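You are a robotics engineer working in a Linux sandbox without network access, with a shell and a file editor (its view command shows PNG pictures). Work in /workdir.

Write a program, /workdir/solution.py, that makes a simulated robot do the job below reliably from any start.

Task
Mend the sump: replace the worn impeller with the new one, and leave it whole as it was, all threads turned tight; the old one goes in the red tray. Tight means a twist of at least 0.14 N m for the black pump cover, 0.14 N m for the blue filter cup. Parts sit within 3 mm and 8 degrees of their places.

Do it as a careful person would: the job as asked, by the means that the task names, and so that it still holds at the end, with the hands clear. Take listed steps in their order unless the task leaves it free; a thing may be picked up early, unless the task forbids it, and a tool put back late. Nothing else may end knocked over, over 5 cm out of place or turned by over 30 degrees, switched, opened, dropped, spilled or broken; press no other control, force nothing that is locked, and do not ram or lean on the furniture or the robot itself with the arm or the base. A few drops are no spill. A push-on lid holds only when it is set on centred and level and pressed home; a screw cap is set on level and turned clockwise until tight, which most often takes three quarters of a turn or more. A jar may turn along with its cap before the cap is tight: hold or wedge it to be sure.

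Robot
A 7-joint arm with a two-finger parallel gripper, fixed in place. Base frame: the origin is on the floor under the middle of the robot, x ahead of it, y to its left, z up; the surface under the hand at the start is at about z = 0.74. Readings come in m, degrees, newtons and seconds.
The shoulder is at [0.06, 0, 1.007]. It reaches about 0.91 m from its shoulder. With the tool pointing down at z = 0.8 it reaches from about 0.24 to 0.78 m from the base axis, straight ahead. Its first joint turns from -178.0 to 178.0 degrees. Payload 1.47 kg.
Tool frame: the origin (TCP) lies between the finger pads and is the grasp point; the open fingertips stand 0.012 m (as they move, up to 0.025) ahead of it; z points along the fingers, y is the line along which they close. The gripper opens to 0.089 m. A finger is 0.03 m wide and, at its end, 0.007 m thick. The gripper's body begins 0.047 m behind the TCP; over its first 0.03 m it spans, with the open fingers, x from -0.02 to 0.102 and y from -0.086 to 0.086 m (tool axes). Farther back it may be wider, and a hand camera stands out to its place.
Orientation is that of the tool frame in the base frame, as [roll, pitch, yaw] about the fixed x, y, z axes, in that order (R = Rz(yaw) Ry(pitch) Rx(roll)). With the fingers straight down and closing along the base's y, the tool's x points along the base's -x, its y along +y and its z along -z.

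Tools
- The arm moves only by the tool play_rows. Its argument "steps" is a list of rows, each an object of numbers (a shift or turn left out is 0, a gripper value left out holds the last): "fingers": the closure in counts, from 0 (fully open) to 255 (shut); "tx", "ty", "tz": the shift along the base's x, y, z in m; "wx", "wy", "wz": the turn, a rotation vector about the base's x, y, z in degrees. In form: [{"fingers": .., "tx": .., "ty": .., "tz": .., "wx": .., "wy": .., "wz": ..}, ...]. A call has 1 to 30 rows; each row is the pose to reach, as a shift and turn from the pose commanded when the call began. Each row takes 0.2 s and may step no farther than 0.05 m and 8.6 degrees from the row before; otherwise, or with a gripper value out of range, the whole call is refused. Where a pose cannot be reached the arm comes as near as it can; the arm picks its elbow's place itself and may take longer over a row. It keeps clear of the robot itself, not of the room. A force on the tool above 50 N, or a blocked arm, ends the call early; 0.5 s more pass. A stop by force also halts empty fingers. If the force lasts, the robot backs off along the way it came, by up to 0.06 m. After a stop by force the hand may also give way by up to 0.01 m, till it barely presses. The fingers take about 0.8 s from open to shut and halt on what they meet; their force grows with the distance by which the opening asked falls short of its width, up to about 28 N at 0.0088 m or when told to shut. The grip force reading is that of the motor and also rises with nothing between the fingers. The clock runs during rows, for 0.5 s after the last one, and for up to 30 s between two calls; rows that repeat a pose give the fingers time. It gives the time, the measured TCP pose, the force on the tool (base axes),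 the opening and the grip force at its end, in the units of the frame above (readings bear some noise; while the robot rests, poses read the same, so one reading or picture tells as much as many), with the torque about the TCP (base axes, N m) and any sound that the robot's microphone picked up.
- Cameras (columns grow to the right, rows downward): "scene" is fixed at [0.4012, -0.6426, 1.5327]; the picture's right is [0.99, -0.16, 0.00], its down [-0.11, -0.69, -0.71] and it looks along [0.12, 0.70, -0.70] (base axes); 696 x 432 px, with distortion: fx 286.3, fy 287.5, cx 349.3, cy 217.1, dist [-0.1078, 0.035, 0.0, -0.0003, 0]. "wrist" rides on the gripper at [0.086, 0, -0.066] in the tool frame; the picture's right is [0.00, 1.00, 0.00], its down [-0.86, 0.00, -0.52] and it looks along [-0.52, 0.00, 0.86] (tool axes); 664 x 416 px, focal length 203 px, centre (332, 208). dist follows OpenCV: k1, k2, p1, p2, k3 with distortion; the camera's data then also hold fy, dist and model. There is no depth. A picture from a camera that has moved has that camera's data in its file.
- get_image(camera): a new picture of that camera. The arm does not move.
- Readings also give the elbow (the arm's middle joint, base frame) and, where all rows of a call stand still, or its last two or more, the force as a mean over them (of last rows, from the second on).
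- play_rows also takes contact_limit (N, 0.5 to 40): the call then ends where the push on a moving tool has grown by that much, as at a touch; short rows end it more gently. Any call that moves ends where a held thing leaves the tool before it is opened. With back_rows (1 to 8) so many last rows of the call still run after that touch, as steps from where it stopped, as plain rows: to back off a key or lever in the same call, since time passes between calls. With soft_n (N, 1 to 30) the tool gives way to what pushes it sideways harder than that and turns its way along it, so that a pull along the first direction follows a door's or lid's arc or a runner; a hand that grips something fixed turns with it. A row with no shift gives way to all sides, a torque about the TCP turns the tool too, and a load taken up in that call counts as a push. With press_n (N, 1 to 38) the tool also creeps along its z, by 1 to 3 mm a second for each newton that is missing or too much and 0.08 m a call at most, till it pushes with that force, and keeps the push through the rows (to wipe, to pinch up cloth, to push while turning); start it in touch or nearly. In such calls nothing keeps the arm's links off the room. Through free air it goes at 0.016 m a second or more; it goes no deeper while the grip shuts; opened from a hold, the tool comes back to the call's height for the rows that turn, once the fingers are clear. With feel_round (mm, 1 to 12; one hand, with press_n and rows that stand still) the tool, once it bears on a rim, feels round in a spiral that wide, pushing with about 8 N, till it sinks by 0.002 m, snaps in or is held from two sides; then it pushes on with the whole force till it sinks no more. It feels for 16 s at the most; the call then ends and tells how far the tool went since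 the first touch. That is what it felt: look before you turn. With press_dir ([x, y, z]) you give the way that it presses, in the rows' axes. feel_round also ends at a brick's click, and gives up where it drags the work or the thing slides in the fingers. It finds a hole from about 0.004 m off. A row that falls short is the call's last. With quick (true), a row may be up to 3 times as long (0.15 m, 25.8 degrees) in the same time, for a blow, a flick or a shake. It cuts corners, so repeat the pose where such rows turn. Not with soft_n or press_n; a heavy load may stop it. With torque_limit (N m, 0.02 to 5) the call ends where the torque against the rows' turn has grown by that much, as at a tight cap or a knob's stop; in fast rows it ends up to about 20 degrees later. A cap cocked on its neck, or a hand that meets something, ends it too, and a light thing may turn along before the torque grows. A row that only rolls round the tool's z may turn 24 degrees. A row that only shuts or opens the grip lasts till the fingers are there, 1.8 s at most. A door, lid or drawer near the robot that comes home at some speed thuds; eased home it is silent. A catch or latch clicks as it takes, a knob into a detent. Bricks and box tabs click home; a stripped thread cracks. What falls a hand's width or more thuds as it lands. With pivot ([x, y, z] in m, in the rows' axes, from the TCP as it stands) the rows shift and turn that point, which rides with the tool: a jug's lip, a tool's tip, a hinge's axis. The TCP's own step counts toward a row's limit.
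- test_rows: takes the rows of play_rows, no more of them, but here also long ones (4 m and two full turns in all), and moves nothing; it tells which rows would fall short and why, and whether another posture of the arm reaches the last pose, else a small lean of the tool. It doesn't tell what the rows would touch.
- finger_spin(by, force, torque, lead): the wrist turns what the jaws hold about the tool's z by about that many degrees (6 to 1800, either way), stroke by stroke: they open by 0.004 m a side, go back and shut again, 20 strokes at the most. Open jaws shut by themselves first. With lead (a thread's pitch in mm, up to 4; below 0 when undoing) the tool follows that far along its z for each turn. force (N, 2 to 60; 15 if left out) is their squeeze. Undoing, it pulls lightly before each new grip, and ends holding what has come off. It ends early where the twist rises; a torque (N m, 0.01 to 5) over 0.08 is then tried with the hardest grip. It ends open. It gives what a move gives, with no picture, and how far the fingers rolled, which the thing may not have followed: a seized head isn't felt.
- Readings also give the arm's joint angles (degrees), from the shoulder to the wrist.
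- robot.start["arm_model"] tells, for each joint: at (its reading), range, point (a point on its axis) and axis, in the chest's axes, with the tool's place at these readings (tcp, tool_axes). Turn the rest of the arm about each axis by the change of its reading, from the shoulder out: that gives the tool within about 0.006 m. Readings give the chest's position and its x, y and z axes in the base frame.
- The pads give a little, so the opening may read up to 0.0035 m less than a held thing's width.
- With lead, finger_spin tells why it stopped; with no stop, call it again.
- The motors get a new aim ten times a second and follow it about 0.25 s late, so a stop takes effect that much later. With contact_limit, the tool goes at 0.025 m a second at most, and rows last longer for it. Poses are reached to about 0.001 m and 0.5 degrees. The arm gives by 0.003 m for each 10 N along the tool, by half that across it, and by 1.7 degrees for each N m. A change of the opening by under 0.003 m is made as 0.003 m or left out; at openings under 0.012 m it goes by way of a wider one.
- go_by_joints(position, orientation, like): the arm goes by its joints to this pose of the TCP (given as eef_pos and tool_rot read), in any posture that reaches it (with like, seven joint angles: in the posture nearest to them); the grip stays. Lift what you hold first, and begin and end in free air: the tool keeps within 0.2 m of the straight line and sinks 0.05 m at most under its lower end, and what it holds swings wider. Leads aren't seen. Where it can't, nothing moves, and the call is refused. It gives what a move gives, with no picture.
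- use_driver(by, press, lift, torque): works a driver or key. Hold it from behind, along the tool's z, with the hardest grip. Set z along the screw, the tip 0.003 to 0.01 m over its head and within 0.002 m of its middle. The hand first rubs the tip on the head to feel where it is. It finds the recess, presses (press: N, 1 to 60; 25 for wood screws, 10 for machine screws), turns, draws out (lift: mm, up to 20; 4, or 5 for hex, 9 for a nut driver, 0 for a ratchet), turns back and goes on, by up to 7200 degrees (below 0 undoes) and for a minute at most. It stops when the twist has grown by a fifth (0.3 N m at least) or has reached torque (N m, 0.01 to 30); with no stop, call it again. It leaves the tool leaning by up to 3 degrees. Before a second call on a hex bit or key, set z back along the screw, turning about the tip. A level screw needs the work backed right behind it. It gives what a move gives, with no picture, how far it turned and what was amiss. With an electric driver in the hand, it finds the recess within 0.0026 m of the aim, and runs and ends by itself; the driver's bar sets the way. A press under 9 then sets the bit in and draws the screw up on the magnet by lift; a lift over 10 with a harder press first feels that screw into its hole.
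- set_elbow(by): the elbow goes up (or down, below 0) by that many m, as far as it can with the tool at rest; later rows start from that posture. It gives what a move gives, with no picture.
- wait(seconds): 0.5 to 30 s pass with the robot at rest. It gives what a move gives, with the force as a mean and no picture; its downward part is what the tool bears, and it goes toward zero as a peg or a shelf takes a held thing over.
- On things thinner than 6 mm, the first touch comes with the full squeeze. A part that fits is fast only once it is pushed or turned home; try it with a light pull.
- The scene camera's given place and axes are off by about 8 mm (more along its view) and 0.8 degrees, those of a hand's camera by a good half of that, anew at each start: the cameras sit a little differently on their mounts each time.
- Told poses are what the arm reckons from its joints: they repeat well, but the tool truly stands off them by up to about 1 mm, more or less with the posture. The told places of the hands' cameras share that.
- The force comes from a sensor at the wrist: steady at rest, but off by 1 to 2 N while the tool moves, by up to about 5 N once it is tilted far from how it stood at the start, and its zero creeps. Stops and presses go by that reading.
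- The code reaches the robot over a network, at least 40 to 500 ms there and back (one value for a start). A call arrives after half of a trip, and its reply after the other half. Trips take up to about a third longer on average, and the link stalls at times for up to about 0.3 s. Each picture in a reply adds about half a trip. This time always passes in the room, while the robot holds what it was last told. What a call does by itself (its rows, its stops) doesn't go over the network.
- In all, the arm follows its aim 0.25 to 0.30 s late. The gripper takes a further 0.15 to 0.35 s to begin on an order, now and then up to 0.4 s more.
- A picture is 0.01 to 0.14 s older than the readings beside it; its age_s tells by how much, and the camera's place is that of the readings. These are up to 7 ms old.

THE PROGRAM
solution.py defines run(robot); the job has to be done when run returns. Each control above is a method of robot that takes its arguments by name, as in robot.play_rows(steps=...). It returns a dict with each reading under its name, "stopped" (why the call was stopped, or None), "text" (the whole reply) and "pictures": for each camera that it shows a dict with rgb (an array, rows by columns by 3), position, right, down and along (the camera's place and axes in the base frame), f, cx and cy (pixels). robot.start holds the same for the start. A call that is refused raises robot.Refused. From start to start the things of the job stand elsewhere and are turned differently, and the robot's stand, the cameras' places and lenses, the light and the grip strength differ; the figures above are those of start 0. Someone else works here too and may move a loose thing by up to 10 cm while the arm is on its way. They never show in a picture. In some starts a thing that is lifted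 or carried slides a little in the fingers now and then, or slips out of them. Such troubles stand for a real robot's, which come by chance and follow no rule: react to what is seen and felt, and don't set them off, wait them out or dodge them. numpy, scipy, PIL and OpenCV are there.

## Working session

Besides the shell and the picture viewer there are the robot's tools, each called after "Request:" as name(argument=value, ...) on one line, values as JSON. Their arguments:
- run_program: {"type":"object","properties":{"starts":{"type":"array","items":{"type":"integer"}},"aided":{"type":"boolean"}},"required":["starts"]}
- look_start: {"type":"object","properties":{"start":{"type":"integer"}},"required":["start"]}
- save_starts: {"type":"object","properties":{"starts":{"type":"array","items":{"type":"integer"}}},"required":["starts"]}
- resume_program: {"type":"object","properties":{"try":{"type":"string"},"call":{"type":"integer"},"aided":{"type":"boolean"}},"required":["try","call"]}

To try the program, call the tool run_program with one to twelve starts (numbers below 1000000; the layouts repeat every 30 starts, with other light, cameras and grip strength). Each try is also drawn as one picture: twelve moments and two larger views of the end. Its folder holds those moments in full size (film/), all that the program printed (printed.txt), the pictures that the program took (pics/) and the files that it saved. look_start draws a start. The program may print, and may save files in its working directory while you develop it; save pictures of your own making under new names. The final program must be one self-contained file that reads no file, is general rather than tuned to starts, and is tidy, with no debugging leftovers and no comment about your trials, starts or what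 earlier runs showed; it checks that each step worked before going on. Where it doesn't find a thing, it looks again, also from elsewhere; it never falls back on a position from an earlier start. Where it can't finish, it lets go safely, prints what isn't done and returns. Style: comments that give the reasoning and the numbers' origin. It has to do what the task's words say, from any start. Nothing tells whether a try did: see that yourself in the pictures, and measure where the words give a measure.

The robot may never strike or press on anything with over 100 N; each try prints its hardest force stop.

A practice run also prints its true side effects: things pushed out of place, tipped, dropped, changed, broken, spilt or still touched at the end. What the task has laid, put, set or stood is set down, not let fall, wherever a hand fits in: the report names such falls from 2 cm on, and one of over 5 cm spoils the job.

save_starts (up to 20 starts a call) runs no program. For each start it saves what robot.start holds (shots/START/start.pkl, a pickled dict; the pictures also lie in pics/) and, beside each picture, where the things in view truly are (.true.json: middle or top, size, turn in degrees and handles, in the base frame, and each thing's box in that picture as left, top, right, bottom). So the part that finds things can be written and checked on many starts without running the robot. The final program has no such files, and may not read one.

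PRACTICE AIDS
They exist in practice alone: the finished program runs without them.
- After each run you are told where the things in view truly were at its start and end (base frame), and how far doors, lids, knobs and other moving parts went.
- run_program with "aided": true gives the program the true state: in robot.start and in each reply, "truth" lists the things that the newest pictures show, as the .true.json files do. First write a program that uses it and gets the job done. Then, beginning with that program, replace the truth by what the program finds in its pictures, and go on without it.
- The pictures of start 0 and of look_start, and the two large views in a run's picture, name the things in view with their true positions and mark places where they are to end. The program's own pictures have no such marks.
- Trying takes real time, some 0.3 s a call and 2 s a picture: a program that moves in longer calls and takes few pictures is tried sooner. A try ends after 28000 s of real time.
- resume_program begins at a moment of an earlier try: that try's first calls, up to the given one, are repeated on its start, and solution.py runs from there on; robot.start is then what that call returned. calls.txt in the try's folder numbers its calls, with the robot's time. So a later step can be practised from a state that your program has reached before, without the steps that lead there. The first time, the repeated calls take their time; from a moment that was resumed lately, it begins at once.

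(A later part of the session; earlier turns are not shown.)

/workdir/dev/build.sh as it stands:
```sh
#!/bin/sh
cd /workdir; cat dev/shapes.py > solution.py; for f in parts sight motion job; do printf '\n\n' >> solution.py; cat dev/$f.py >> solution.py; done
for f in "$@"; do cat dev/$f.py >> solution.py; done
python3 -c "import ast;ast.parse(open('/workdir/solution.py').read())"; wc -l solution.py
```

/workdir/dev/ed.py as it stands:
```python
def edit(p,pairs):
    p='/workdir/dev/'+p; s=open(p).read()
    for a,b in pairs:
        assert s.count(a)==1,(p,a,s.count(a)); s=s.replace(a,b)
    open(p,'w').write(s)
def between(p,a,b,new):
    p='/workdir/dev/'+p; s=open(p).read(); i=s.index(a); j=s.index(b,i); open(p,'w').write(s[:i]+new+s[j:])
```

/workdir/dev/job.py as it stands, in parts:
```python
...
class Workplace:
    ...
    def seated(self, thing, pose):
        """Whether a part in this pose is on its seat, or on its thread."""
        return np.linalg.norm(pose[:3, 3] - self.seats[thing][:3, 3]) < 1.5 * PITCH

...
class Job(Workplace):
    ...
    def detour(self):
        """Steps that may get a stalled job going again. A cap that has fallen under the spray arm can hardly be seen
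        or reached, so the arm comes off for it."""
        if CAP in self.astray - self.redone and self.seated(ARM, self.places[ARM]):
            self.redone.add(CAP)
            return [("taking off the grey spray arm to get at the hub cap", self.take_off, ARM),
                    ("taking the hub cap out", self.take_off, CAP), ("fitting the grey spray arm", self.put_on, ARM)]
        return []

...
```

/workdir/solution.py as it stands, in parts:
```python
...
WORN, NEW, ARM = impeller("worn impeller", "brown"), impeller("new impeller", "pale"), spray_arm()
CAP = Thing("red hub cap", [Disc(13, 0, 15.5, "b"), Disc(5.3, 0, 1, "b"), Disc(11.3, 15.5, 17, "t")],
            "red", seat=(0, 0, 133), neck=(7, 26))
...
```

```bash
cd /workdir; cat dev/shapes.py dev/parts.py
```

```text
"""Mends the sump: takes it apart, lays the worn impeller in the red tray, fits the new one and builds it up again.

Each part holds down or covers the next, so they come off in the order hub cap, spray arm, bearing ring, filter cup,
screen, pump cover. They are stood on bare bench and go back in the reverse order.

Everything is found in the wrist camera's pictures, by laying the edges of simple solid models on the edges seen.
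The parts fit with about 0.5 mm of play, far less than the camera's given place is off, so the camera is first
calibrated on the sump itself. Loose things may be moved, slide in the fingers or fall, so each is looked for anew
before a grip and measured in the fingers before it is fitted. A step that fails its check raises Trouble and is
begun again from what the pictures show then.

Lengths are in m (in mm where solids are drawn up), angles in degrees; poses are 4 x 4 matrices in the base frame.
"""

import contextlib
import copy
import functools
import itertools

import cv2
import numpy as np
from scipy.spatial.transform import Rotation

MM = 0.001
RANDOM = np.random.default_rng(0)


# ---------------------------------------------------------------------------------------------------------------------
# Poses and solids
# ---------------------------------------------------------------------------------------------------------------------

def frame(place=(0, 0, 0), turn=(0, 0, 0)):
    """A pose from a place and a rotation vector."""
    pose = np.eye(4)
    pose[:3, :3] = Rotation.from_rotvec(turn, degrees=True).as_matrix()
    pose[:3, 3] = place
    return pose


def spun(degrees):
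    """A turn about z."""
    return frame(turn=(0, 0, degrees))


def carried(pose, points):
    """Points given in a pose's own frame, in the frame round it."""
    return points @ pose[:3, :3].T + pose[:3, 3]


def heading(pose):
    return np.degrees(np.arctan2(pose[1, 0], pose[0, 0]))


def tilt(pose):
    return np.degrees(np.arccos(np.clip(pose[2, 2], -1, 1)))


def nearest(angle, to, period=360):
    """The angle, changed by whole periods to come nearest to another."""
    return angle + period * round((to - angle) / period)


class Solid:
    """A flat outline drawn up from one height to another. Its edges are rows of [point, direction, normal of one
    face, normal of the other]; an edge shows where one of its faces is turned to the eye. Each kind of solid gives
    its `extent` and, by outside(xy), how far points lie outside its outline."""

    def __init__(self, low, high):
        self.low, self.high = low * MM, high * MM

    def lattice(self, pitch):
        """Points that fill the solid, about `pitch` apart."""
        spans = (*self.extent.T, (self.low, self.high))
        xs, ys, levels = (np.linspace(a, b, int((b - a) / pitch) + 2) for a, b in spans)
        xy = np.stack(np.meshgrid(xs, ys), -1).reshape(-1, 2)
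        xy = xy[self.outside(xy) < 0.5 * MM]
        return np.c_[np.tile(xy, (len(levels), 1)), np.repeat(levels, len(xy))]

    def raised(self, by):
        solid = copy.copy(self)
        solid.low, solid.high, solid.edges = self.low + by, self.high + by, self.edges.copy()
        solid.edges[:, 0, 2] += by
        return solid

    def holds(self, points):
        return (self.outside(points[:, :2]) < 0) & (points[:, 2] > self.low) & (points[:, 2] < self.high)

    def rims(self, points, normals, which):
        """The edges round the outline, at the top (t) and the bottom (b)."""
        rows = [np.zeros((0, 4, 3))]
        for letter, z, up in (("t", self.high, 1), ("b", self.low, -1)):
            if letter in which:
                edge = np.zeros((len(points), 4, 3))
                edge[:, 0, :2], edge[:, 0, 2] = points, z
                edge[:, 1, :2] = normals[:, ::-1] * [-1, 1]
                edge[:, 2, :2], edge[:, 3, 2] = normals, up
                rows.append(edge)
        return np.concatenate(rows)

    def flanks(self, eye):
        """The edges that only this eye sees; flat walls have none."""
        return np.zeros((0, 4, 3))


class Disc(Solid):
    """A cylinder or, with a bore, a tube. `rims` names the edges that show: t(op), b(ottom), i(nner top)."""

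    def __init__(self, radius, low, high, rims="tb", bore=0, at=(0, 0)):
        super().__init__(low, high)
        self.radius, self.bore, self.at = radius * MM, bore * MM, np.array(at) * MM
        self.extent = self.at + [[-self.radius], [self.radius]]
        self.edges = np.r_[self.circle(self.radius, 1, rims), self.circle(self.bore, -1, "t" if "i" in rims else "")]

    def circle(self, radius, side, which):
        # The count grows with the root of the radius, so that big rims do not outvote small ones.
        angles = np.linspace(0, 2 * np.pi, int(8 * np.sqrt(radius / MM)) + 8, endpoint=False)
        ways = np.c_[np.cos(angles), np.sin(angles)]
        return self.rims(self.at + radius * ways, side * ways, which)

    def outside(self, xy):
        r = np.linalg.norm(xy - self.at, axis=-1)
        return np.maximum(r - self.radius, self.bore - r) if self.bore else r - self.radius

    def flanks(self, eye):
        """The two lines where the round wall turns away from the eye."""
        way = eye[:2] - self.at
        heights = np.arange(self.low + 2 * MM, self.high - MM, 2 * MM)
        if np.linalg.norm(way) <= self.radius or not len(heights):
            return super().flanks(eye)
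        angles = np.arctan2(way[1], way[0]) + np.array([-1, 1]) * np.arccos(self.radius / np.linalg.norm(way))
        edge = np.zeros((2, len(heights), 4, 3))
        edge[..., 0, :2] = (self.at + self.radius * np.c_[np.cos(angles), np.sin(angles)])[:, None]
        edge[..., 0, 2], edge[..., 1, 2] = heights, 1
        return edge.reshape(-1, 4, 3)


class Slab(Solid):
    """A prism whose corners go anticlockwise round a convex outline."""

    def __init__(self, corners, low, high, rims="tb", turn=0):
        super().__init__(low, high)
        self.corners = np.array(corners, float) @ spun(turn)[:2, :2].T * MM
        self.extent = np.array([self.corners.min(axis=0), self.corners.max(axis=0)])
        sides = np.roll(self.corners, -1, axis=0) - self.corners
        lengths = np.linalg.norm(sides, axis=1)
        self.normals = sides[:, ::-1] * [1, -1] / lengths[:, None]
        counts = np.round(lengths / max(3 * MM, lengths.max() / 24)).astype(int)
        side = np.repeat(np.arange(len(sides)), counts)
        shares = np.concatenate([(np.arange(n) + 0.5) / max(n, 1) for n in counts])
        self.edges = self.rims(self.corners[side] + shares[:, None] * sides[side], self.normals[side], rims)

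    def outside(self, xy):
        return (xy @ self.normals.T - np.sum(self.normals * self.corners, axis=1)).max(axis=-1)


def box(x0, x1, y0, y1, low, high, **more):
    return Slab([(x0, y0), (x1, y0), (x1, y1), (x0, y1)], low, high, **more)


def hidden(solids, points, eye):
    """Which points have one of the solids between them and the eye (all in the solids' frame). A ray's first 1.5 mm
    do not count, so that no edge is hidden by its own solid."""
    rays = eye - points
    rise = np.where(np.abs(rays[:, 2]) < 1e-6, 1e-6, rays[:, 2])
    first = 1.5 * MM / np.linalg.norm(rays, axis=1)
    result = np.zeros(len(points), bool)
    for solid in solids:
        ends = (np.array([[solid.low], [solid.high]]) - points[:, 2]) / rise
        near, far = np.maximum(ends.min(axis=0), first), np.minimum(ends.max(axis=0), 1)
        crossing = np.flatnonzero(near < far)
        along = np.linspace(near[crossing], far[crossing], 16)
        inside = solid.outside(points[crossing, :2] + along[..., None] * rays[crossing, :2]) < -0.2 * MM
        result[crossing] |= inside.any(axis=0)
    return result
# ---------------------------------------------------------------------------------------------------------------------
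# The parts. Their sizes (mm) are measured on them: widths between the jaws, heights by touch, the rest in pictures.
# ---------------------------------------------------------------------------------------------------------------------

class Thing:
    """A part's model, with its origin under the middle of its foot.

    period: the turn after which it looks the same (0 if it is round).
    seat: where its foot is in the whole sump; that frame stands on the bench, with the filter cup toward -y.
    neck, waist: the height at which it is taken and its width there, from above and from the side."""

    def __init__(self, name, solids, colour, period=0, seat=None, neck=(0, 0), waist=None):
        self.name, self.solids, self.colour, self.period = name, solids, colour, period
        self.neck, self.waist = np.array(neck) * MM, np.array(waist or neck) * MM
        self.seat = None if seat is None else frame(np.array(seat) * MM)
        self.height = max(solid.high for solid in solids)
        self.middle = np.array([0, 0, self.height / 2])
        self.edges = np.concatenate([solid.edges for solid in solids])
        self.radius = np.linalg.norm(self.edges[:, 0, :2], axis=1).max()
        # Shuffled, so that the first few points are a fair sample of all.
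        self.flesh = RANDOM.permutation(np.concatenate([solid.lattice(3 * MM) for solid in solids]))


def impeller(name, colour):
    """A plate with a slot underneath for the shaft's blade, a hub and six vanes."""
    plate = [Disc(27, 0, 2.5), box(-3.5, 3.5, -2.5, 2.5, 0, 1, rims="b")]
    hub = [Disc(9, 0, 24, ""), Disc(8, 24, 25, "t")]
    vanes = [box(8, 26.5, 2.2, 3.8, 2.5, 10, rims="t", turn=turn) for turn in range(0, 360, 60)]
    return Thing(name, plate + hub + vanes, colour, period=60, seat=(0, 0, 38), neck=(19, 18), waist=(1, 54))


def spray_arm():
    """A hub with two tapering blades, each with four nozzles."""
    outline = [(20, -17.5), (148, -11), (162, -4), (162, 4), (148, 11), (20, 17.5)]
    blades = [Slab(outline, 2, 14, turn=turn) for turn in (0, 180)]
    nozzles = [Disc(3, 16, 16, "t", at=(side * x, side * y))
               for side in (1, -1) for x, y in ((48, 5), (78, -5), (108, 5), (143, -3))]
    return Thing("grey spray arm", [Disc(23.5, 0, 16, "tbi", bore=9.5), *blades, *nozzles],
                 "pale", period=180, seat=(0, 0, 116), neck=(6, 47))


WORN, NEW, ARM = impeller("worn impeller", "brown"), impeller("new impeller", "pale"), spray_arm()
CAP = Thing("red hub cap", [Disc(13, 0, 15.5, "b"), Disc(5.3, 0, 1, "b"), Disc(11.3, 15.5, 17, "t")],
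            "red", seat=(0, 0, 133), neck=(7, 26))
RING = Thing("yellow bearing ring", [Disc(18, 0, 12, "tbi", bore=9.4)], "yellow", seat=(0, 0, 104), neck=(6.5, 36))
# The cup is turned by the bar on its lid.
CUP = Thing("blue filter cup",
            [Disc(20.5, 0, 39, "b"), Disc(27, 39, 41.5), box(-21, 21, -5.5, 5.5, 41.5, 57.5, rims="t")],
            "blue", period=180, seat=(0, -66, 36), neck=(50, 12), waist=(39, 54))
# The screen is taken by its collar. Its hole for the cup lets it fit one way only.
SCREEN = Thing("steel screen",
               [Disc(95, 0, 3, "t", bore=15.5), Disc(21, 3, 18, "tbi", bore=15.5), Disc(22.5, 3, 3, "t", at=(0, -66))],
               "pale", period=360, seat=(0, 0, 72), neck=(10, 42))
# The cover is a hollow base, a tower by which it is turned, and the spindle for ring, arm and cap.
COVER = Thing("black pump cover",
              [Disc(41, 0, 31.5), Disc(36.5, 0, 1, "b"), Disc(14.8, 31.5, 67.5, "t"), Disc(8, 68, 96),
               Disc(5, 96, 107, "t")],
              "black", seat=(0, 0, 36), neck=(47, 30), waist=(52, 30))
# The bowl, with the pump's neck inside it, the two rails on which it stands and a box round its hose stubs.
BOWL = Thing("sump",
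             [Disc(100, 30, 80, "t", bore=97), Disc(100, 0, 36, ""), Disc(35, 36, 47, "ti", bore=32.5),
              *[box(x, x + 22, -105, 105, 0, 30, rims="") for x in (-85, 63)], box(-70, 70, 90, 122, 30, 62, rims="")],
             "pale", period=360)
# What shows best of the sump as it stands at first. The arm alone would not do: seen end on, its distance is unsure.
WHOLE = Thing("whole sump",
              [BOWL.solids[0], *[solid.raised(part.seat[2, 3]) for part in (ARM, CAP) for solid in part.solids]],
              None, period=180)
UNDERSIDE = Disc(92, 29, 32)  # of the bowl's floor, through which nothing can reach
TRAY = Thing("red tray",
             [box(-60, 60, -50, 50, 0, 4, rims="b"),
              *[box(-x, x, y - 3, y, 4, 25, rims="t", turn=turn)
                for x, y, turn in ((60, 50, 0), (50, 60, 90), (60, 50, 180), (50, 60, 270))]],
             "red", period=180)

STACK = (CAP, ARM, RING, CUP, SCREEN, COVER)  # in the order in which they come off
THREADED = (CUP, COVER)
PITCH = 0.004  # both threads take one turn and rise by this much in it

TIPS = 0.0245  # how far the fingertips stand ahead of the TCP at openings under 0.04 m (0.012 m when wide open)
PAD = 0.020  # where a thing is held: just behind the tips, which then stay clear of what lies under it
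PALM = box(-20, 35, -86, 86, -50, -47)  # the front of the gripper's body, which fills the bottom of each picture


def fingers(gap):
    """The two fingers in the tool's frame: 30 mm wide, reaching back 47 mm to the body and thickening toward it."""
    half, tip = gap / MM / 2, np.interp(gap, [0.04, 0.06, 0.089], [TIPS / MM, 21, 12])
    return [box(-15, 15, *sorted((side * half, side * (half + thick))), -47, end, rims="")
            for side in (1, -1) for thick, end in ((8, tip), (15, tip - 16), (32, tip - 45))]


@functools.lru_cache(64)
def hand_points(gap):
    """Points on the hand in the tool's frame: those of the fingers, and those of the rest. The rest is the body with
    the camera (from the gripper's data), the wrist, and the camera's line of sight to the pads, which has to stay
    free too if a grip is to be checked."""
    body = [box(-20, 102, -45, 45, -100, -47), box(-20, 20, -86, 86, -77, -47),
            Disc(50, -200, -90), Disc(125, -300, -200)]
    sight = np.linspace([0.045, 0, -0.025], [0.086, 0, -0.066], 6)
    return (np.concatenate([solid.lattice(9 * MM) for solid in fingers(gap)]),
            np.concatenate([sight, *[solid.lattice(22 * MM) for solid in body]]))
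```

```bash
cd /workdir; cat dev/sight.py dev/motion.py
```

```text
# ---------------------------------------------------------------------------------------------------------------------
# Finding a model in pictures
# ---------------------------------------------------------------------------------------------------------------------

# Light and colour cast vary, so each picture is scaled until the wooden bench has this colour.
WOOD = np.array([120.0, 90.0, 66.0])
# The parts' colours beside the wood's, as logarithms of red / green, blue / green and brightness: the usual values
# and their play. Brightness has most play, because of shadows and glints.
COLOURS = {"wood": ((0, 0, -0.1), (0.13, 0.2, 1.0)),
           "red": ((0.6, 0.1, -0.3), (0.3, 0.2, 1.2)),
           "blue": ((-0.65, 0.72, -0.2), (0.3, 0.3, 1.2)),
           "yellow": ((-0.06, -0.7, 0), (0.18, 0.38, 1.2)),
           "brown": ((-0.03, -0.06, -0.8), (0.1, 0.13, 0.55)),
           "pale": ((-0.25, 0.25, 0.5), (0.13, 0.14, 0.7)),
           "black": ((-0.25, 0.27, -0.9), (0.13, 0.14, 0.6))}
# Edges are sought in brightness, red less green and yellow less blue.
CHANNELS = np.array([[1 / 3, 1, 0.5], [1 / 3, -1, 0.5], [1 / 3, 0, -1]], np.float32)
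# A model in its true place has half or more of its edges borne out; grain and shadows bear out up to a third.
SURE = 0.33


def wood_colour(rgb):
    """The median of the brownish pixels in the upper half of a picture of the bench, where no fingers are."""
    pixels = rgb[: len(rgb) // 2].reshape(-1, 3).astype(float)
    r, g, b = pixels.T
    return np.median(pixels[(r > 1.05 * g) & (g > 1.05 * b) & (g > 30)], axis=0)


def sample(image, pixels):
    """The image's values between its pixels, for any array of [column, row]; 0 outside it."""
    flat = pixels.reshape(-1, pixels.shape[-2], 2).astype(np.float32)
    return cv2.remap(image, flat, None, cv2.INTER_LINEAR).reshape(pixels.shape[:-1] + image.shape[2:])


def camera_pose(picture):
    pose = frame(picture["position"])
    axes = np.array([picture[axis] for axis in ("right", "down", "along")]).T
    pose[:3, :3] = Rotation.from_matrix(axes).as_matrix()
    return pose


class View:
    """A picture of the wrist camera, with the poses of the tool and of the camera (as told, and as corrected)."""

    def __init__(self, picture, mount, gap, wood):
        # The centre is given from the picture's corner, while arrays count from the first pixel's middle.
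        self.f, self.middle = picture["f"], np.array([picture["cx"], picture["cy"]]) - 0.5
        self.camera = self.told = camera_pose(picture)
        self.tool, self.fingers = self.told @ np.linalg.inv(mount), fingers(gap)
        self.rgb = (picture["rgb"] * (WOOD / wood)).astype(np.float32)
        self.size = np.array(self.rgb.shape[1::-1])
        self.channels = cv2.GaussianBlur(self.rgb @ CHANNELS, (0, 0), 0.6)
        self.maps = {}

    def project(self, points, camera=None):
        local = carried(np.linalg.inv(self.camera if camera is None else camera), points)
        return self.middle + self.f * local[..., :2] / np.maximum(local[..., 2:], 0.01)

    def uncovered(self, things=()):
        """For each pixel, 0 if it lies within the outline of the hand or of one of these things, else 1."""
        mask = np.ones(self.rgb.shape[:2], np.float32)
        for points in (*[carried(self.tool, solid.lattice(0.1)) for solid in (*self.fingers, PALM)],
                       *[carried(pose, thing.flesh) for thing, pose in things]):
            cv2.fillConvexPoly(mask, cv2.convexHull(self.project(points).astype(np.int32)), 0)
        return mask

    def likeness(self, colour):
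        """For each pixel, how like that colour it is (0 to 1). The hand is blanked, lest it pass for a part."""
        if colour not in self.maps:
            r, g, b = np.moveaxis(np.log((cv2.GaussianBlur(self.rgb, (0, 0), 0.8) + 8) / (WOOD + 8)), -1, 0)
            usual, play = COLOURS[colour]
            off = np.sum(((np.dstack([r - g, b - g, (r + g + b) / 3]) - usual) / play) ** 2, axis=-1)
            self.maps[colour] = (self.uncovered() / (1 + off ** 2)).astype(np.float32)
        return self.maps[colour]

    def shows(self, colour, points):
        """How like that colour the picture is at these points in the room."""
        return sample(self.likeness(colour), self.project(points))

    def grain(self, blur):
        """For each pixel the direction of the edges near it, as the cosine and sine of twice their angle; shorter
        where they run every way or are faint (a slope under 2.5 % of the brightness is mostly noise)."""
        if blur not in self.maps:
            dx, dy = (cv2.Sobel(self.channels, -1, *order, scale=1 / 8) for order in ((1, 0), (0, 1)))
            xx, xy, yy = (cv2.GaussianBlur(np.sum(a * b, axis=-1), (0, 0), blur)
                          for a, b in ((dx, dx), (dx, dy), (dy, dy)))
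            faint = 0.025 * (self.channels[..., 0] + 25)
            self.maps[blur] = np.dstack([yy - xx, -2 * xy]) / (xx + yy + faint ** 2)[..., None]
        return self.maps[blur]

    def rate(self, thing, poses, blur, count):
        """A quick rating of many poses by `count` edge points: edges that run as the thing's own do, and its colour
        inside its outline but not 4 mm outside. Five points more are counted than show, so a few prove little."""
        local = (np.linalg.inv(self.camera) @ poses).astype(np.float32)
        turn, shift = local[:, :3, :3], local[:, None, :3, 3]
        edges = thing.edges[np.linspace(0, len(thing.edges) - 1, count).astype(int)].astype(np.float32)

        def pixels(points):
            seen = (turn.reshape(-1, 3) @ points.T.astype(np.float32)).reshape(len(poses), 3, -1)
            seen = seen.transpose(0, 2, 1) + shift
            return self.middle.astype(np.float32) + seen[..., :2] * (self.f / np.maximum(seen[..., 2:], 0.01))

        eye = -(shift @ turn)[:, 0]
        first, second = (eye @ edges[:, k].T > np.sum(edges[:, k] * edges[:, 0], axis=1) for k in (2, 3))
        shown, outline = first | second, first ^ second
        at = pixels(edges[:, 0])
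        u, v = np.moveaxis(pixels(edges[:, 0] + MM * edges[:, 1]) - at, -1, 0)
        grain = sample(self.grain(blur), at)
        agree = (grain[..., 0] * (u * u - v * v) + grain[..., 1] * 2 * u * v) / (u * u + v * v + 1e-9)
        rates = 2 * np.sum(agree * shown, axis=1) / (shown.sum(axis=1) + 5)
        if thing.colour:
            inside = sample(self.likeness(thing.colour), pixels(thing.flesh[: count // 2]))
            outside = sample(self.likeness(thing.colour), pixels(edges[:, 0] + 4 * MM * (edges[:, 2] + edges[:, 3])))
            rates += inside.mean(axis=1) - np.sum(outside * outline, axis=1) / (outline.sum(axis=1) + 5)
        return rates

    def visible(self, thing, pose, others):
        """The edges of a thing that are in this picture, and behind neither itself, the fingers nor other things."""
        eye = carried(np.linalg.inv(pose), self.camera[:3, 3])
        facing = np.einsum("nij,nj->ni", thing.edges[:, 2:], eye - thing.edges[:, 0]) > 0
        edges = np.concatenate([thing.edges[facing.any(axis=1)], *[solid.flanks(eye) for solid in thing.solids]])
        pixels = self.project(carried(pose, edges[:, 0]))
        edges = edges[((pixels > 6) & (pixels < self.size - 6)).all(axis=1)]
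        screens = [(other.solids, place) for other, place in others if other is not thing]
        for solids, place in [(thing.solids, pose), (self.fingers, self.tool), *screens]:
            back = np.linalg.inv(place)
            edges = edges[~hidden(solids, carried(back @ pose, edges[:, 0]), carried(back, self.camera[:3, 3]))]
        return edges

    def match(self, edges, pose, reach):
        """Looks square to each edge, up to `reach` pixels, for the step in the picture that is strongest and nearest
        and runs the same way. Gives the edges' normals, the pixels found and how clear each step is (0 to 1)."""
        pixels = self.project(carried(pose, edges[:, 0]))
        along = self.project(carried(pose, edges[:, 0] + 0.1 * MM * edges[:, 1])) - pixels
        along /= np.linalg.norm(along, axis=1, keepdims=True) + 1e-9
        normals = along[:, ::-1] * [1, -1]
        offsets = np.arange(-reach - 1, reach + 1.01, 0.5)
        lines = pixels[:, None] + offsets[:, None] * normals[:, None]
        strip = np.array([sample(self.channels, lines + k * along[:, None]) for k in (-1, 0, 1)])
        across = np.linalg.norm((strip[:, :, 2:] - strip[:, :, :-2]).mean(axis=0), axis=-1)
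        sideways = np.linalg.norm(strip[2] - strip[0], axis=-1)[:, 2:-2] / 2
        left, peak, right = across[:, :-2], across[:, 1:-1], across[:, 2:]
        faint = 0.03 * (strip[1, :, 2:-2, 0] + 25)
        clear = np.clip((peak ** 2 - 2 * sideways ** 2) / (peak ** 2 + faint ** 2), 0, 1)
        clear *= (peak >= left) & (peak > right)
        best = np.argmax(clear * np.sqrt(peak) * np.exp(-(offsets[2:-2] / reach) ** 2), axis=1)
        # A parabola through the peak and its neighbours places the step between the samples.
        pick = np.arange(len(edges)), best
        bend = np.minimum(left[pick] - 2 * peak[pick] + right[pick], -1e-6)
        found = offsets[2:-2][best] + np.clip(0.25 * (left[pick] - right[pick]) / bend, -0.25, 0.25)
        return normals, pixels + found[:, None] * normals, clear[pick]


def as_seen(thing, view, pose):
    """A copy of the thing with just those edges that this picture shows clearly, each moved to where it is seen.
    Fitted to a later picture, it tells how the thing has slid in the fingers, free of the model's own errors."""
    edges = view.visible(thing, pose, ())
    _, found, clear = view.match(edges, pose, 1.5)
    points = carried(np.linalg.inv(view.camera) @ pose, edges[:, 0])
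    points[:, :2] = (found - view.middle) / view.f * points[:, 2:]
    edges[:, 0] = carried(np.linalg.inv(pose) @ view.camera, points)
    flanks = ~edges[:, 2].any(axis=1)
    edges[flanks, 2:] = carried(np.linalg.inv(pose), view.camera[:3, 3]) - edges[flanks, :1]
    seen = copy.copy(thing)
    seen.edges, seen.solids, seen.colour = edges[clear > 0.6], [], None
    return seen


def adjust(views, arrange, spread, others, reaches):
    """Moves things until their edges lie on those in the pictures, matching them anew for each reach (pixels).
    arrange(x) gives the camera's shift on its mount (or None) and the things with their poses, for numbers x that are
    0 give or take `spread`. Returns x and the share of the edges that the pictures bear out to within a pixel."""
    x, spread = np.zeros(len(spread)), np.array(spread, float)
    pairs = []

    def misses(x):
        mount, things = arrange(x * spread)
        result = []
        for view, index, points, normals, found, _ in pairs:
            pixels = view.project(carried(things[index][1], points), None if mount is None else view.told @ mount)
            result.append(np.sum(normals * (pixels - found), axis=1))
        return np.concatenate(result)

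    for reach in reaches:
        mount, things = arrange(x * spread)
        pairs.clear()
        for view in views:
            if mount is not None:
                view.camera = view.told @ mount
            for index, (thing, pose) in enumerate(things):
                edges = view.visible(thing, pose, [*things, *others])
                if len(edges):
                    pairs.append((view, index, edges[:, 0], *view.match(edges, pose, reach)))
        if not pairs:
            return x * spread, 0.0
        clear = np.concatenate([pair[-1] for pair in pairs])
        # Gauss-Newton steps, with Cauchy weights against false matches and the spread as a prior.
        for _ in range(4):
            miss = misses(x)
            slopes = np.array([(misses(x + 1e-3 * unit) - miss) / 1e-3 for unit in np.eye(len(x))])
            weighted = slopes * clear / (1 + (miss / (0.3 * reach)) ** 2)
            x = x - np.linalg.solve(weighted @ slopes.T + np.eye(len(x)), weighted @ miss + x)
    return x * spread, float(np.sum(clear * np.exp(-misses(x) ** 2)) / (len(clear) + 10))


def varied(pose, axes, x):
    """The pose shifted and turned by each row of x, along and about the given axes."""
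    x = np.atleast_2d(x)
    moves = np.tile(np.eye(4), (len(x), 1, 1))
    moves[:, :3, :3], moves[:, :3, 3] = Rotation.from_rotvec(x[:, 3:], degrees=True).as_matrix(), x[:, :3]
    return axes @ moves @ np.linalg.inv(axes) @ pose


def search(thing, views, pose, axes, spread, drop):
    """The six changes of a pose, within `spread`, that suit the pictures best. Many are drawn at random; the best of
    them climb by ever smaller random steps while the worst third drops out. drop(points), if given, tells how far
    each set of points would fall. Poses are then drawn resting, and lose up to 0.3 of their rating where they come
    to float or sink; no more, for a thing may also hang on the spindle or lie under something."""
    # A rating is felt some 4 mm away, so one pose is drawn for each 4 mm by which the edges can move.
    points = carried(np.linalg.inv(axes) @ pose, thing.edges[:, 0])
    levers = np.sqrt(np.sum(points ** 2, axis=1, keepdims=True) - points ** 2).max(axis=0)
    notch = np.r_[[4 * MM] * 3, np.degrees(4 * MM / levers)]
    notches = np.maximum(2 * spread / notch * [1, 1, drop is None, 1, 1, 1], 1)
    count = int(np.clip(notches.prod(), 400, 150000 if drop else 60000))

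    def in_batches(measure, x):
        return np.concatenate([measure(varied(pose, axes, some)) for some in np.array_split(x, len(x) // 4000 + 1)])

    def fall(poses):
        outline = thing.edges[:: max(1, len(thing.edges) // 50), 0]
        return drop((poses[:, :3, :3] @ outline.T + poses[:, :3, 3:]).transpose(0, 2, 1)) if drop else 0

    def rate(x, blur, detail):
        return in_batches(lambda poses: np.mean([view.rate(thing, poses, blur, detail) for view in views], axis=0)
                          - 30 * np.clip(np.abs(fall(poses)) - 0.004, 0, 0.01), x)

    x = RANDOM.uniform(-spread, spread, (count, 6))
    if drop:
        x[:, 2] -= in_batches(fall, x)
    x = x[np.argsort(-rate(x, 2.5, 60))[: max(24, count // 200)]]
    stride = max(1, notches.prod() / count) ** (1 / max(1, np.sum(notches > 1)))
    while stride > 0.1:
        steps = np.minimum(spread, notch * stride) * RANDOM.normal(0, 0.6, (len(x), 40, 6))
        steps[:, 0] = 0
        young = np.clip(x[:, None] + steps, -spread, spread)
        blur = 2.5 if stride > 0.4 else 1.5 if stride > 0.2 else 0.8
        rates = rate(young.reshape(-1, 6), blur, 150).reshape(len(x), 40)
        x = young[np.arange(len(x)), rates.argmax(axis=1)][np.argsort(-rates.max(axis=1))]
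        if drop:
            # Of those within about 1 cm and 30 degrees only the best stays, lest one false fit crowd out all else.
            kinds = np.round(np.c_[x[:, :3] / 0.01, 2 * varied(pose, axes, x)[:, :3, 2]])
            x = x[np.sort(np.unique(kinds, axis=0, return_index=True)[1])]
        x, stride = x[: max(6, len(young) * 2 // 3)], 0.7 * stride
    return x[:6]


def locate(thing, views, pose, spread, axes=None, others=(), drop=None):
    """Where a thing is, given a guess and how far off that may be: three shifts and three turns, along and about
    axes that, if not given, stand upright in its middle. Returns the pose and how well the pictures bear it out."""
    axes = frame(carried(pose, thing.middle), (0, 0, heading(pose))) if axes is None else axes
    turn_shows = thing.period > 0 or spread[3] > 45 or 30 < tilt(np.linalg.inv(axes) @ pose) < 150
    spread = np.array(spread, float) * [1, 1, 1, 1, 1, turn_shows]
    free = np.flatnonzero(spread)

    def polish(rough):
        start, pivot = varied(pose, axes, rough)[0], axes @ frame(rough[:3])

        def moved(x):
            return varied(start, pivot, np.eye(6)[free].T @ x)[0]

        play = np.minimum(spread, [0.003] * 3 + [3] * 3)[free]
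        x, share = adjust(views, lambda x: (None, [(thing, moved(x))]), play, others, (2, 1.5, 1.5))
        if thing.colour:
            colour = np.mean([view.shows(thing.colour, carried(moved(x), thing.flesh[:300])) for view in views])
            share *= min(1, 0.3 + 2 * colour)
        # Of two fits that are about as good, the one nearer to the guess is likelier.
        return share - 0.08 * np.linalg.norm((rough[free] + x) / spread[free]), moved(x), share

    fits = map(polish, [np.zeros(6), *search(thing, views, pose, axes, spread, drop)])
    return max(fits, key=lambda fit: fit[0])[1:]
# ---------------------------------------------------------------------------------------------------------------------
# The arm. A stance is [x, y, z, yaw, lean about x, lean about y]: the tool points down with its x along the yaw, and
# is then leant. The yaw is not wrapped, so that it also tells how far the last joint is wound.
# ---------------------------------------------------------------------------------------------------------------------

SHOULDER = np.array([0.06, 0.0, 1.007])  # from the robot's data, as is the widest opening
WIDEST = 0.0889
TOUCH = 3.5  # N; just above the 1 to 2 N by which the force reads wrong while the tool moves
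UP = np.array([0, 0, 1.0, 0, 0, 0])
YAW = np.array([0, 0, 0, 1.0, 0, 0])


class Trouble(Exception):
    """A step went wrong; it may be tried again."""


class Slipped(Trouble):
    """What the fingers held has left them."""


def bearing(place):
    """The direction of a place from the shoulder."""
    return np.degrees(np.arctan2(place[1] - SHOULDER[1], place[0] - SHOULDER[0]))


def lean_of(stance):
    return np.linalg.norm(stance[4:])


def wound(stance):
    """The last joint stands at about the bearing less the yaw, so this tells how far it is from its middle."""
    return stance[3] - bearing(stance)


def pose_of(stance):
    return frame(stance[:3], (*stance[4:], 0)) @ spun(stance[3]) @ frame(turn=(180, 0, 0))


def stance_of(pose, near=None):
    """The stance for a pose of the tool, with its yaw nearest to `near` or else with the wrist wound least."""
    way = np.arctan2(-pose[0, 2], pose[1, 2])
    lean = np.array([np.cos(way), np.sin(way), 0]) * (180 - tilt(pose))
    yaw = heading(frame(turn=-lean) @ pose)
    return np.r_[pose[:3, 3], nearest(yaw, bearing(pose[:3, 3]) if near is None else near), lean[:2]]


def backed_off(stance, rise):
    """The stance, drawn back along the tool until it is so much higher."""
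    along = pose_of(stance)[:3, 2]
    return stance + np.r_[along * rise / along[2], 0, 0, 0]


def reachable(stance):
    """From the arm's model: the wrist's middle lies 0.247 m behind the TCP and 0.076 m to the side; the upper arm is
    0.298 m long and the forearm 0.351 m, with its axis 13 degrees below the line from elbow to wrist. The last joint
    turns by 175 degrees, of which 20 are kept in hand, and more where a lean makes its angle less certain. A tool
    that comes into line with the forearm flips the wrist over, so it has to stay 10 degrees short of that."""
    along = pose_of(stance)[:3, 2]
    flange = stance[:3] - 0.247 * along - SHOULDER
    stretch = np.hypot(flange @ along, np.linalg.norm(np.cross(flange, along)) - 0.076)
    if not 0.14 < stretch < 0.643 or abs(wound(stance)) > 155 - 0.6 * lean_of(stance):
        return False
    reach = np.linalg.norm(flange[:2])
    at_wrist = np.arccos((0.351 ** 2 + stretch ** 2 - 0.298 ** 2) / (2 * 0.351 * stretch))
    forearm = np.arctan2(flange[2], reach - 0.076) - at_wrist
    return np.degrees(np.arctan2(along[:2] @ flange[:2] / reach, -along[2]) - forearm) + 13 < 80


def within_reach(stance):
    """The stance, drawn toward the middle of the arm's range until it is reached with 2 cm of height to spare."""
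    stance = np.array(stance, float)
    for _ in range(60):
        if reachable(stance + UP * 0.02):
            break
        stance[:2] += 0.03 * ([0.45, 0] - stance[:2])
    return stance


def closure(gap):
    return int(round(255 * (1 - np.clip(gap / WIDEST, 0, 1))))


def line(start, goal, step, turn):
    """The stances from start to goal, at most `step` m and `turn` degrees apart."""
    way = goal - start
    count = max(np.linalg.norm(way[:3]) / step, (abs(way[3]) + lean_of(way)) / turn, 1)
    return np.linspace(start, goal, int(np.ceil(count - 1e-6)) + 1)


class Arm:
    """Rows count from the pose last commanded, so this class keeps track of that pose, and of the last reply."""

    def __init__(self, robot):
        self.robot, self.sounds = robot, []
        self.now = self.stance = None
        self.adopt(robot.start)

    def adopt(self, reply):
        """Takes the measured pose as the commanded one, as the robot does when a call ends anywhere else."""
        self.now = reply
        pose = frame(reply["eef_pos"])
        pose[:3, :3] = Rotation.from_euler("xyz", reply["tool_rot"], degrees=True).as_matrix()
        self.stance = stance_of(pose, bearing(pose[:3, 3]) - reply["joint angles"][6])

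    @property
    def gap(self):
        return self.now["finger_gap"]

    @property
    def twisted(self):
        """Whether the elbow, which the arm places itself, has drifted far out of the upright plane."""
        return abs(self.now["joint angles"][2]) > 30 or abs(self.now["joint angles"][4]) > 100

    def play(self, rows, **options):
        """Plays rows. Returns why they ended early, or None."""
        self.now = self.robot.play_rows(steps=rows, **options)
        self.sounds += [text for text in self.now["text"].splitlines() if "heard" in text]
        why = self.now["stopped"] or ("out of reach" if "out of reach" in self.now["text"] else None)
        if why or "press_n" in options:
            before = self.stance
            self.adopt(self.now)
            if why and "row's line" in why:
                # After a touch the commanded pose stays on the rows' line, as far along as the tool got.
                way = np.array([rows[-1].get(axis, 0.0) for axis in ("tx", "ty", "tz")] + [0, 0, 0])
                self.stance = before + way * (way @ (self.stance - before)) / (way @ way + 1e-12)
        if why and "left the tool" in why:
            raise Slipped(why)
        return why

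    def row(self, stance, gap):
        turn = Rotation.from_matrix(pose_of(stance)[:3, :3] @ pose_of(self.stance)[:3, :3].T).as_rotvec(degrees=True)
        row = dict(zip(("tx", "ty", "tz", "wx", "wy", "wz"), np.r_[stance[:3] - self.stance[:3], turn].tolist()))
        return row if gap is None else {**row, "fingers": closure(gap)}

    def follow(self, stances, gap=None, **options):
        """One row for each stance and one more to come to rest, in calls of 20, which turn by less than 180 degrees."""
        for first in range(0, len(stances), 20):
            batch = [*stances[first:first + 20], *([stances[-1]] if first + 20 >= len(stances) else [])]
            why = self.play([self.row(stance, gap) for stance in batch], **options)
            if why:
                return why
            self.stance = np.array(batch[-1])
        return None

    def move(self, goal, step=0.03, turn=8, **options):
        """Straight to the goal, well within a row's limits of 0.05 m and 8.6 degrees."""
        return self.follow(line(self.stance, goal, step, turn)[1:], **options)

    def feel_to(self, goal, step=0.004):
        """Straight to the goal, or until the hand meets something. Tells whether it did."""
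        return self.move(goal, step=step, contact_limit=TOUCH) is not None

    def lower(self, z, step=0.002):
        """Feels its way down to z. A stop acts 0.25 s late: at 2 mm a row that is 2.5 mm, or some 5 N more."""
        return self.feel_to(self.stance + UP * (z - self.stance[2]), step)

    def rise(self, z):
        if z > self.stance[2] + MM:
            self.move(self.stance + UP * (z - self.stance[2]), step=0.02)

    def go_upright(self, stance):
        """Goes by the joints to a stance in free air, with the elbow in the upright plane through the tool."""
        angles = Rotation.from_matrix(pose_of(stance)[:3, :3]).as_euler("xyz", degrees=True).tolist()
        posture = [bearing(stance), 0, 0, 90, 0, 90, -wound(stance)]
        try:
            self.adopt(self.robot.go_by_joints(position=stance[:3].tolist(), orientation=angles, like=posture))
        except self.robot.Refused:
            self.adopt(self.robot.set_elbow(by=0.3))

    def fingers(self, gap):
        self.play([{"fingers": closure(gap)}])
```

```bash
cd /workdir/dev; python3 - <<'E'
exec(open('ed.py').read())
edit('job.py',[('''        if CAP in self.astray - self.redone and self.seated(ARM, self.places[ARM]):
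''','''        fallen = CAP in self.astray - self.redone and not self.seated(CAP, self.places[CAP])
        if fallen and ARM in self.places and self.seated(ARM, self.places[ARM]):
''')])
E
cd /workdir; sh dev/build.sh; awk 'length>120' solution.py; python3 -m pyflakes solution.py 2>&1 | head; grep -n -i "start \|trial\|debug\|run 0" solution.py | head -20; mkdir -p dev/bak043; cp solution.py dev/{shapes,parts,sight,motion,job}.py dev/bak043/; diff dev/bak042/solution.py solution.py
```

```text
1663 solution.py
python3.13: No module named pyflakes
644:    """The stances from start to goal, at most `step` m and `turn` degrees apart."""
846:    start = carried(hand, PINCH)
847:    out = (start - pose[:3, 3]) * [1, 1, 0]
853:        pinch = start + out * (foot + (half + BLADE) * cosine - BLADE) + [0, 0, rise]
1399:            why = self.arm.move(start + way * min(left, free) * (YAW + UP * PITCH / 360), turn=step, **options)
1407:        start = self.arm.stance
1409:        self.arm.move(start + UP * 0.022)
1422:        self.arm.move(start + UP * 0.005)
1574:        start = self.arm.stance
1580:        self.arm.move(start + UP * 0.02)
78a79,84
>     def raised(self, by):
>         solid = copy.copy(self)
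>         solid.low, solid.high, solid.edges = self.low + by, self.high + by, self.edges.copy()
>         solid.edges[:, 0, 2] += by
>         return solid
> 
233a240,243
> # What shows best of the sump as it stands at first. The arm alone would not do: seen end on, its distance is unsure.
> WHOLE = Thing("whole sump",
>               [BOWL.solids[0], *[solid.raised(part.seat[2, 3]) for part in (ARM, CAP) for solid in part.solids]],
>               None, period=180)
1153,1155c1163,1165
<         arm = frame([0, 0, self.bench + ARM.seat[2, 3] - self.places[ARM][2, 3]]) @ self.places[ARM]
<         # First roughly: each picture shows the arm off by its own error less the camera's.
<         slopes, shifts, yaw = [], [], heading(arm)
---
>         guess = frame([*self.places[ARM][:2, 3], self.bench], (0, 0, heading(self.places[ARM])))
>         # First roughly: each picture shows the sump off by its own error less the camera's.
>         slopes, shifts, yaws = [], [], []
1158c1168
<             pose, share = locate(ARM, [view], arm, [0.025, 0.025, 0.025, 0, 0, 5])
---
>             pose, share = locate(WHOLE, [view], guess, [0.03, 0.03, 0.03, 0, 0, 5])
1161,1162c1171,1172
<                 shifts.append(pose[:3, 3] - arm[:3, 3])
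<                 yaw = heading(pose)
---
>                 shifts.append(pose[:3, 3] - guess[:3, 3])
>                 yaws.append(nearest(heading(pose), heading(guess)))
1168c1178
<             sump = frame([*(arm[:2, 3] + rough[3:] + x[6:8]), self.bench], (0, 0, yaw + x[8]))
---
>             sump = frame([*(guess[:2, 3] + rough[3:] + x[6:8]), self.bench], (0, 0, np.median(yaws) + x[8]))
1602c1612,1613
<         if CAP in self.astray - self.redone and self.seated(ARM, self.places[ARM]):
---
>         fallen = CAP in self.astray - self.redone and not self.seated(CAP, self.places[CAP])
>         if fallen and ARM in self.places and self.seated(ARM, self.places[ARM]):
```

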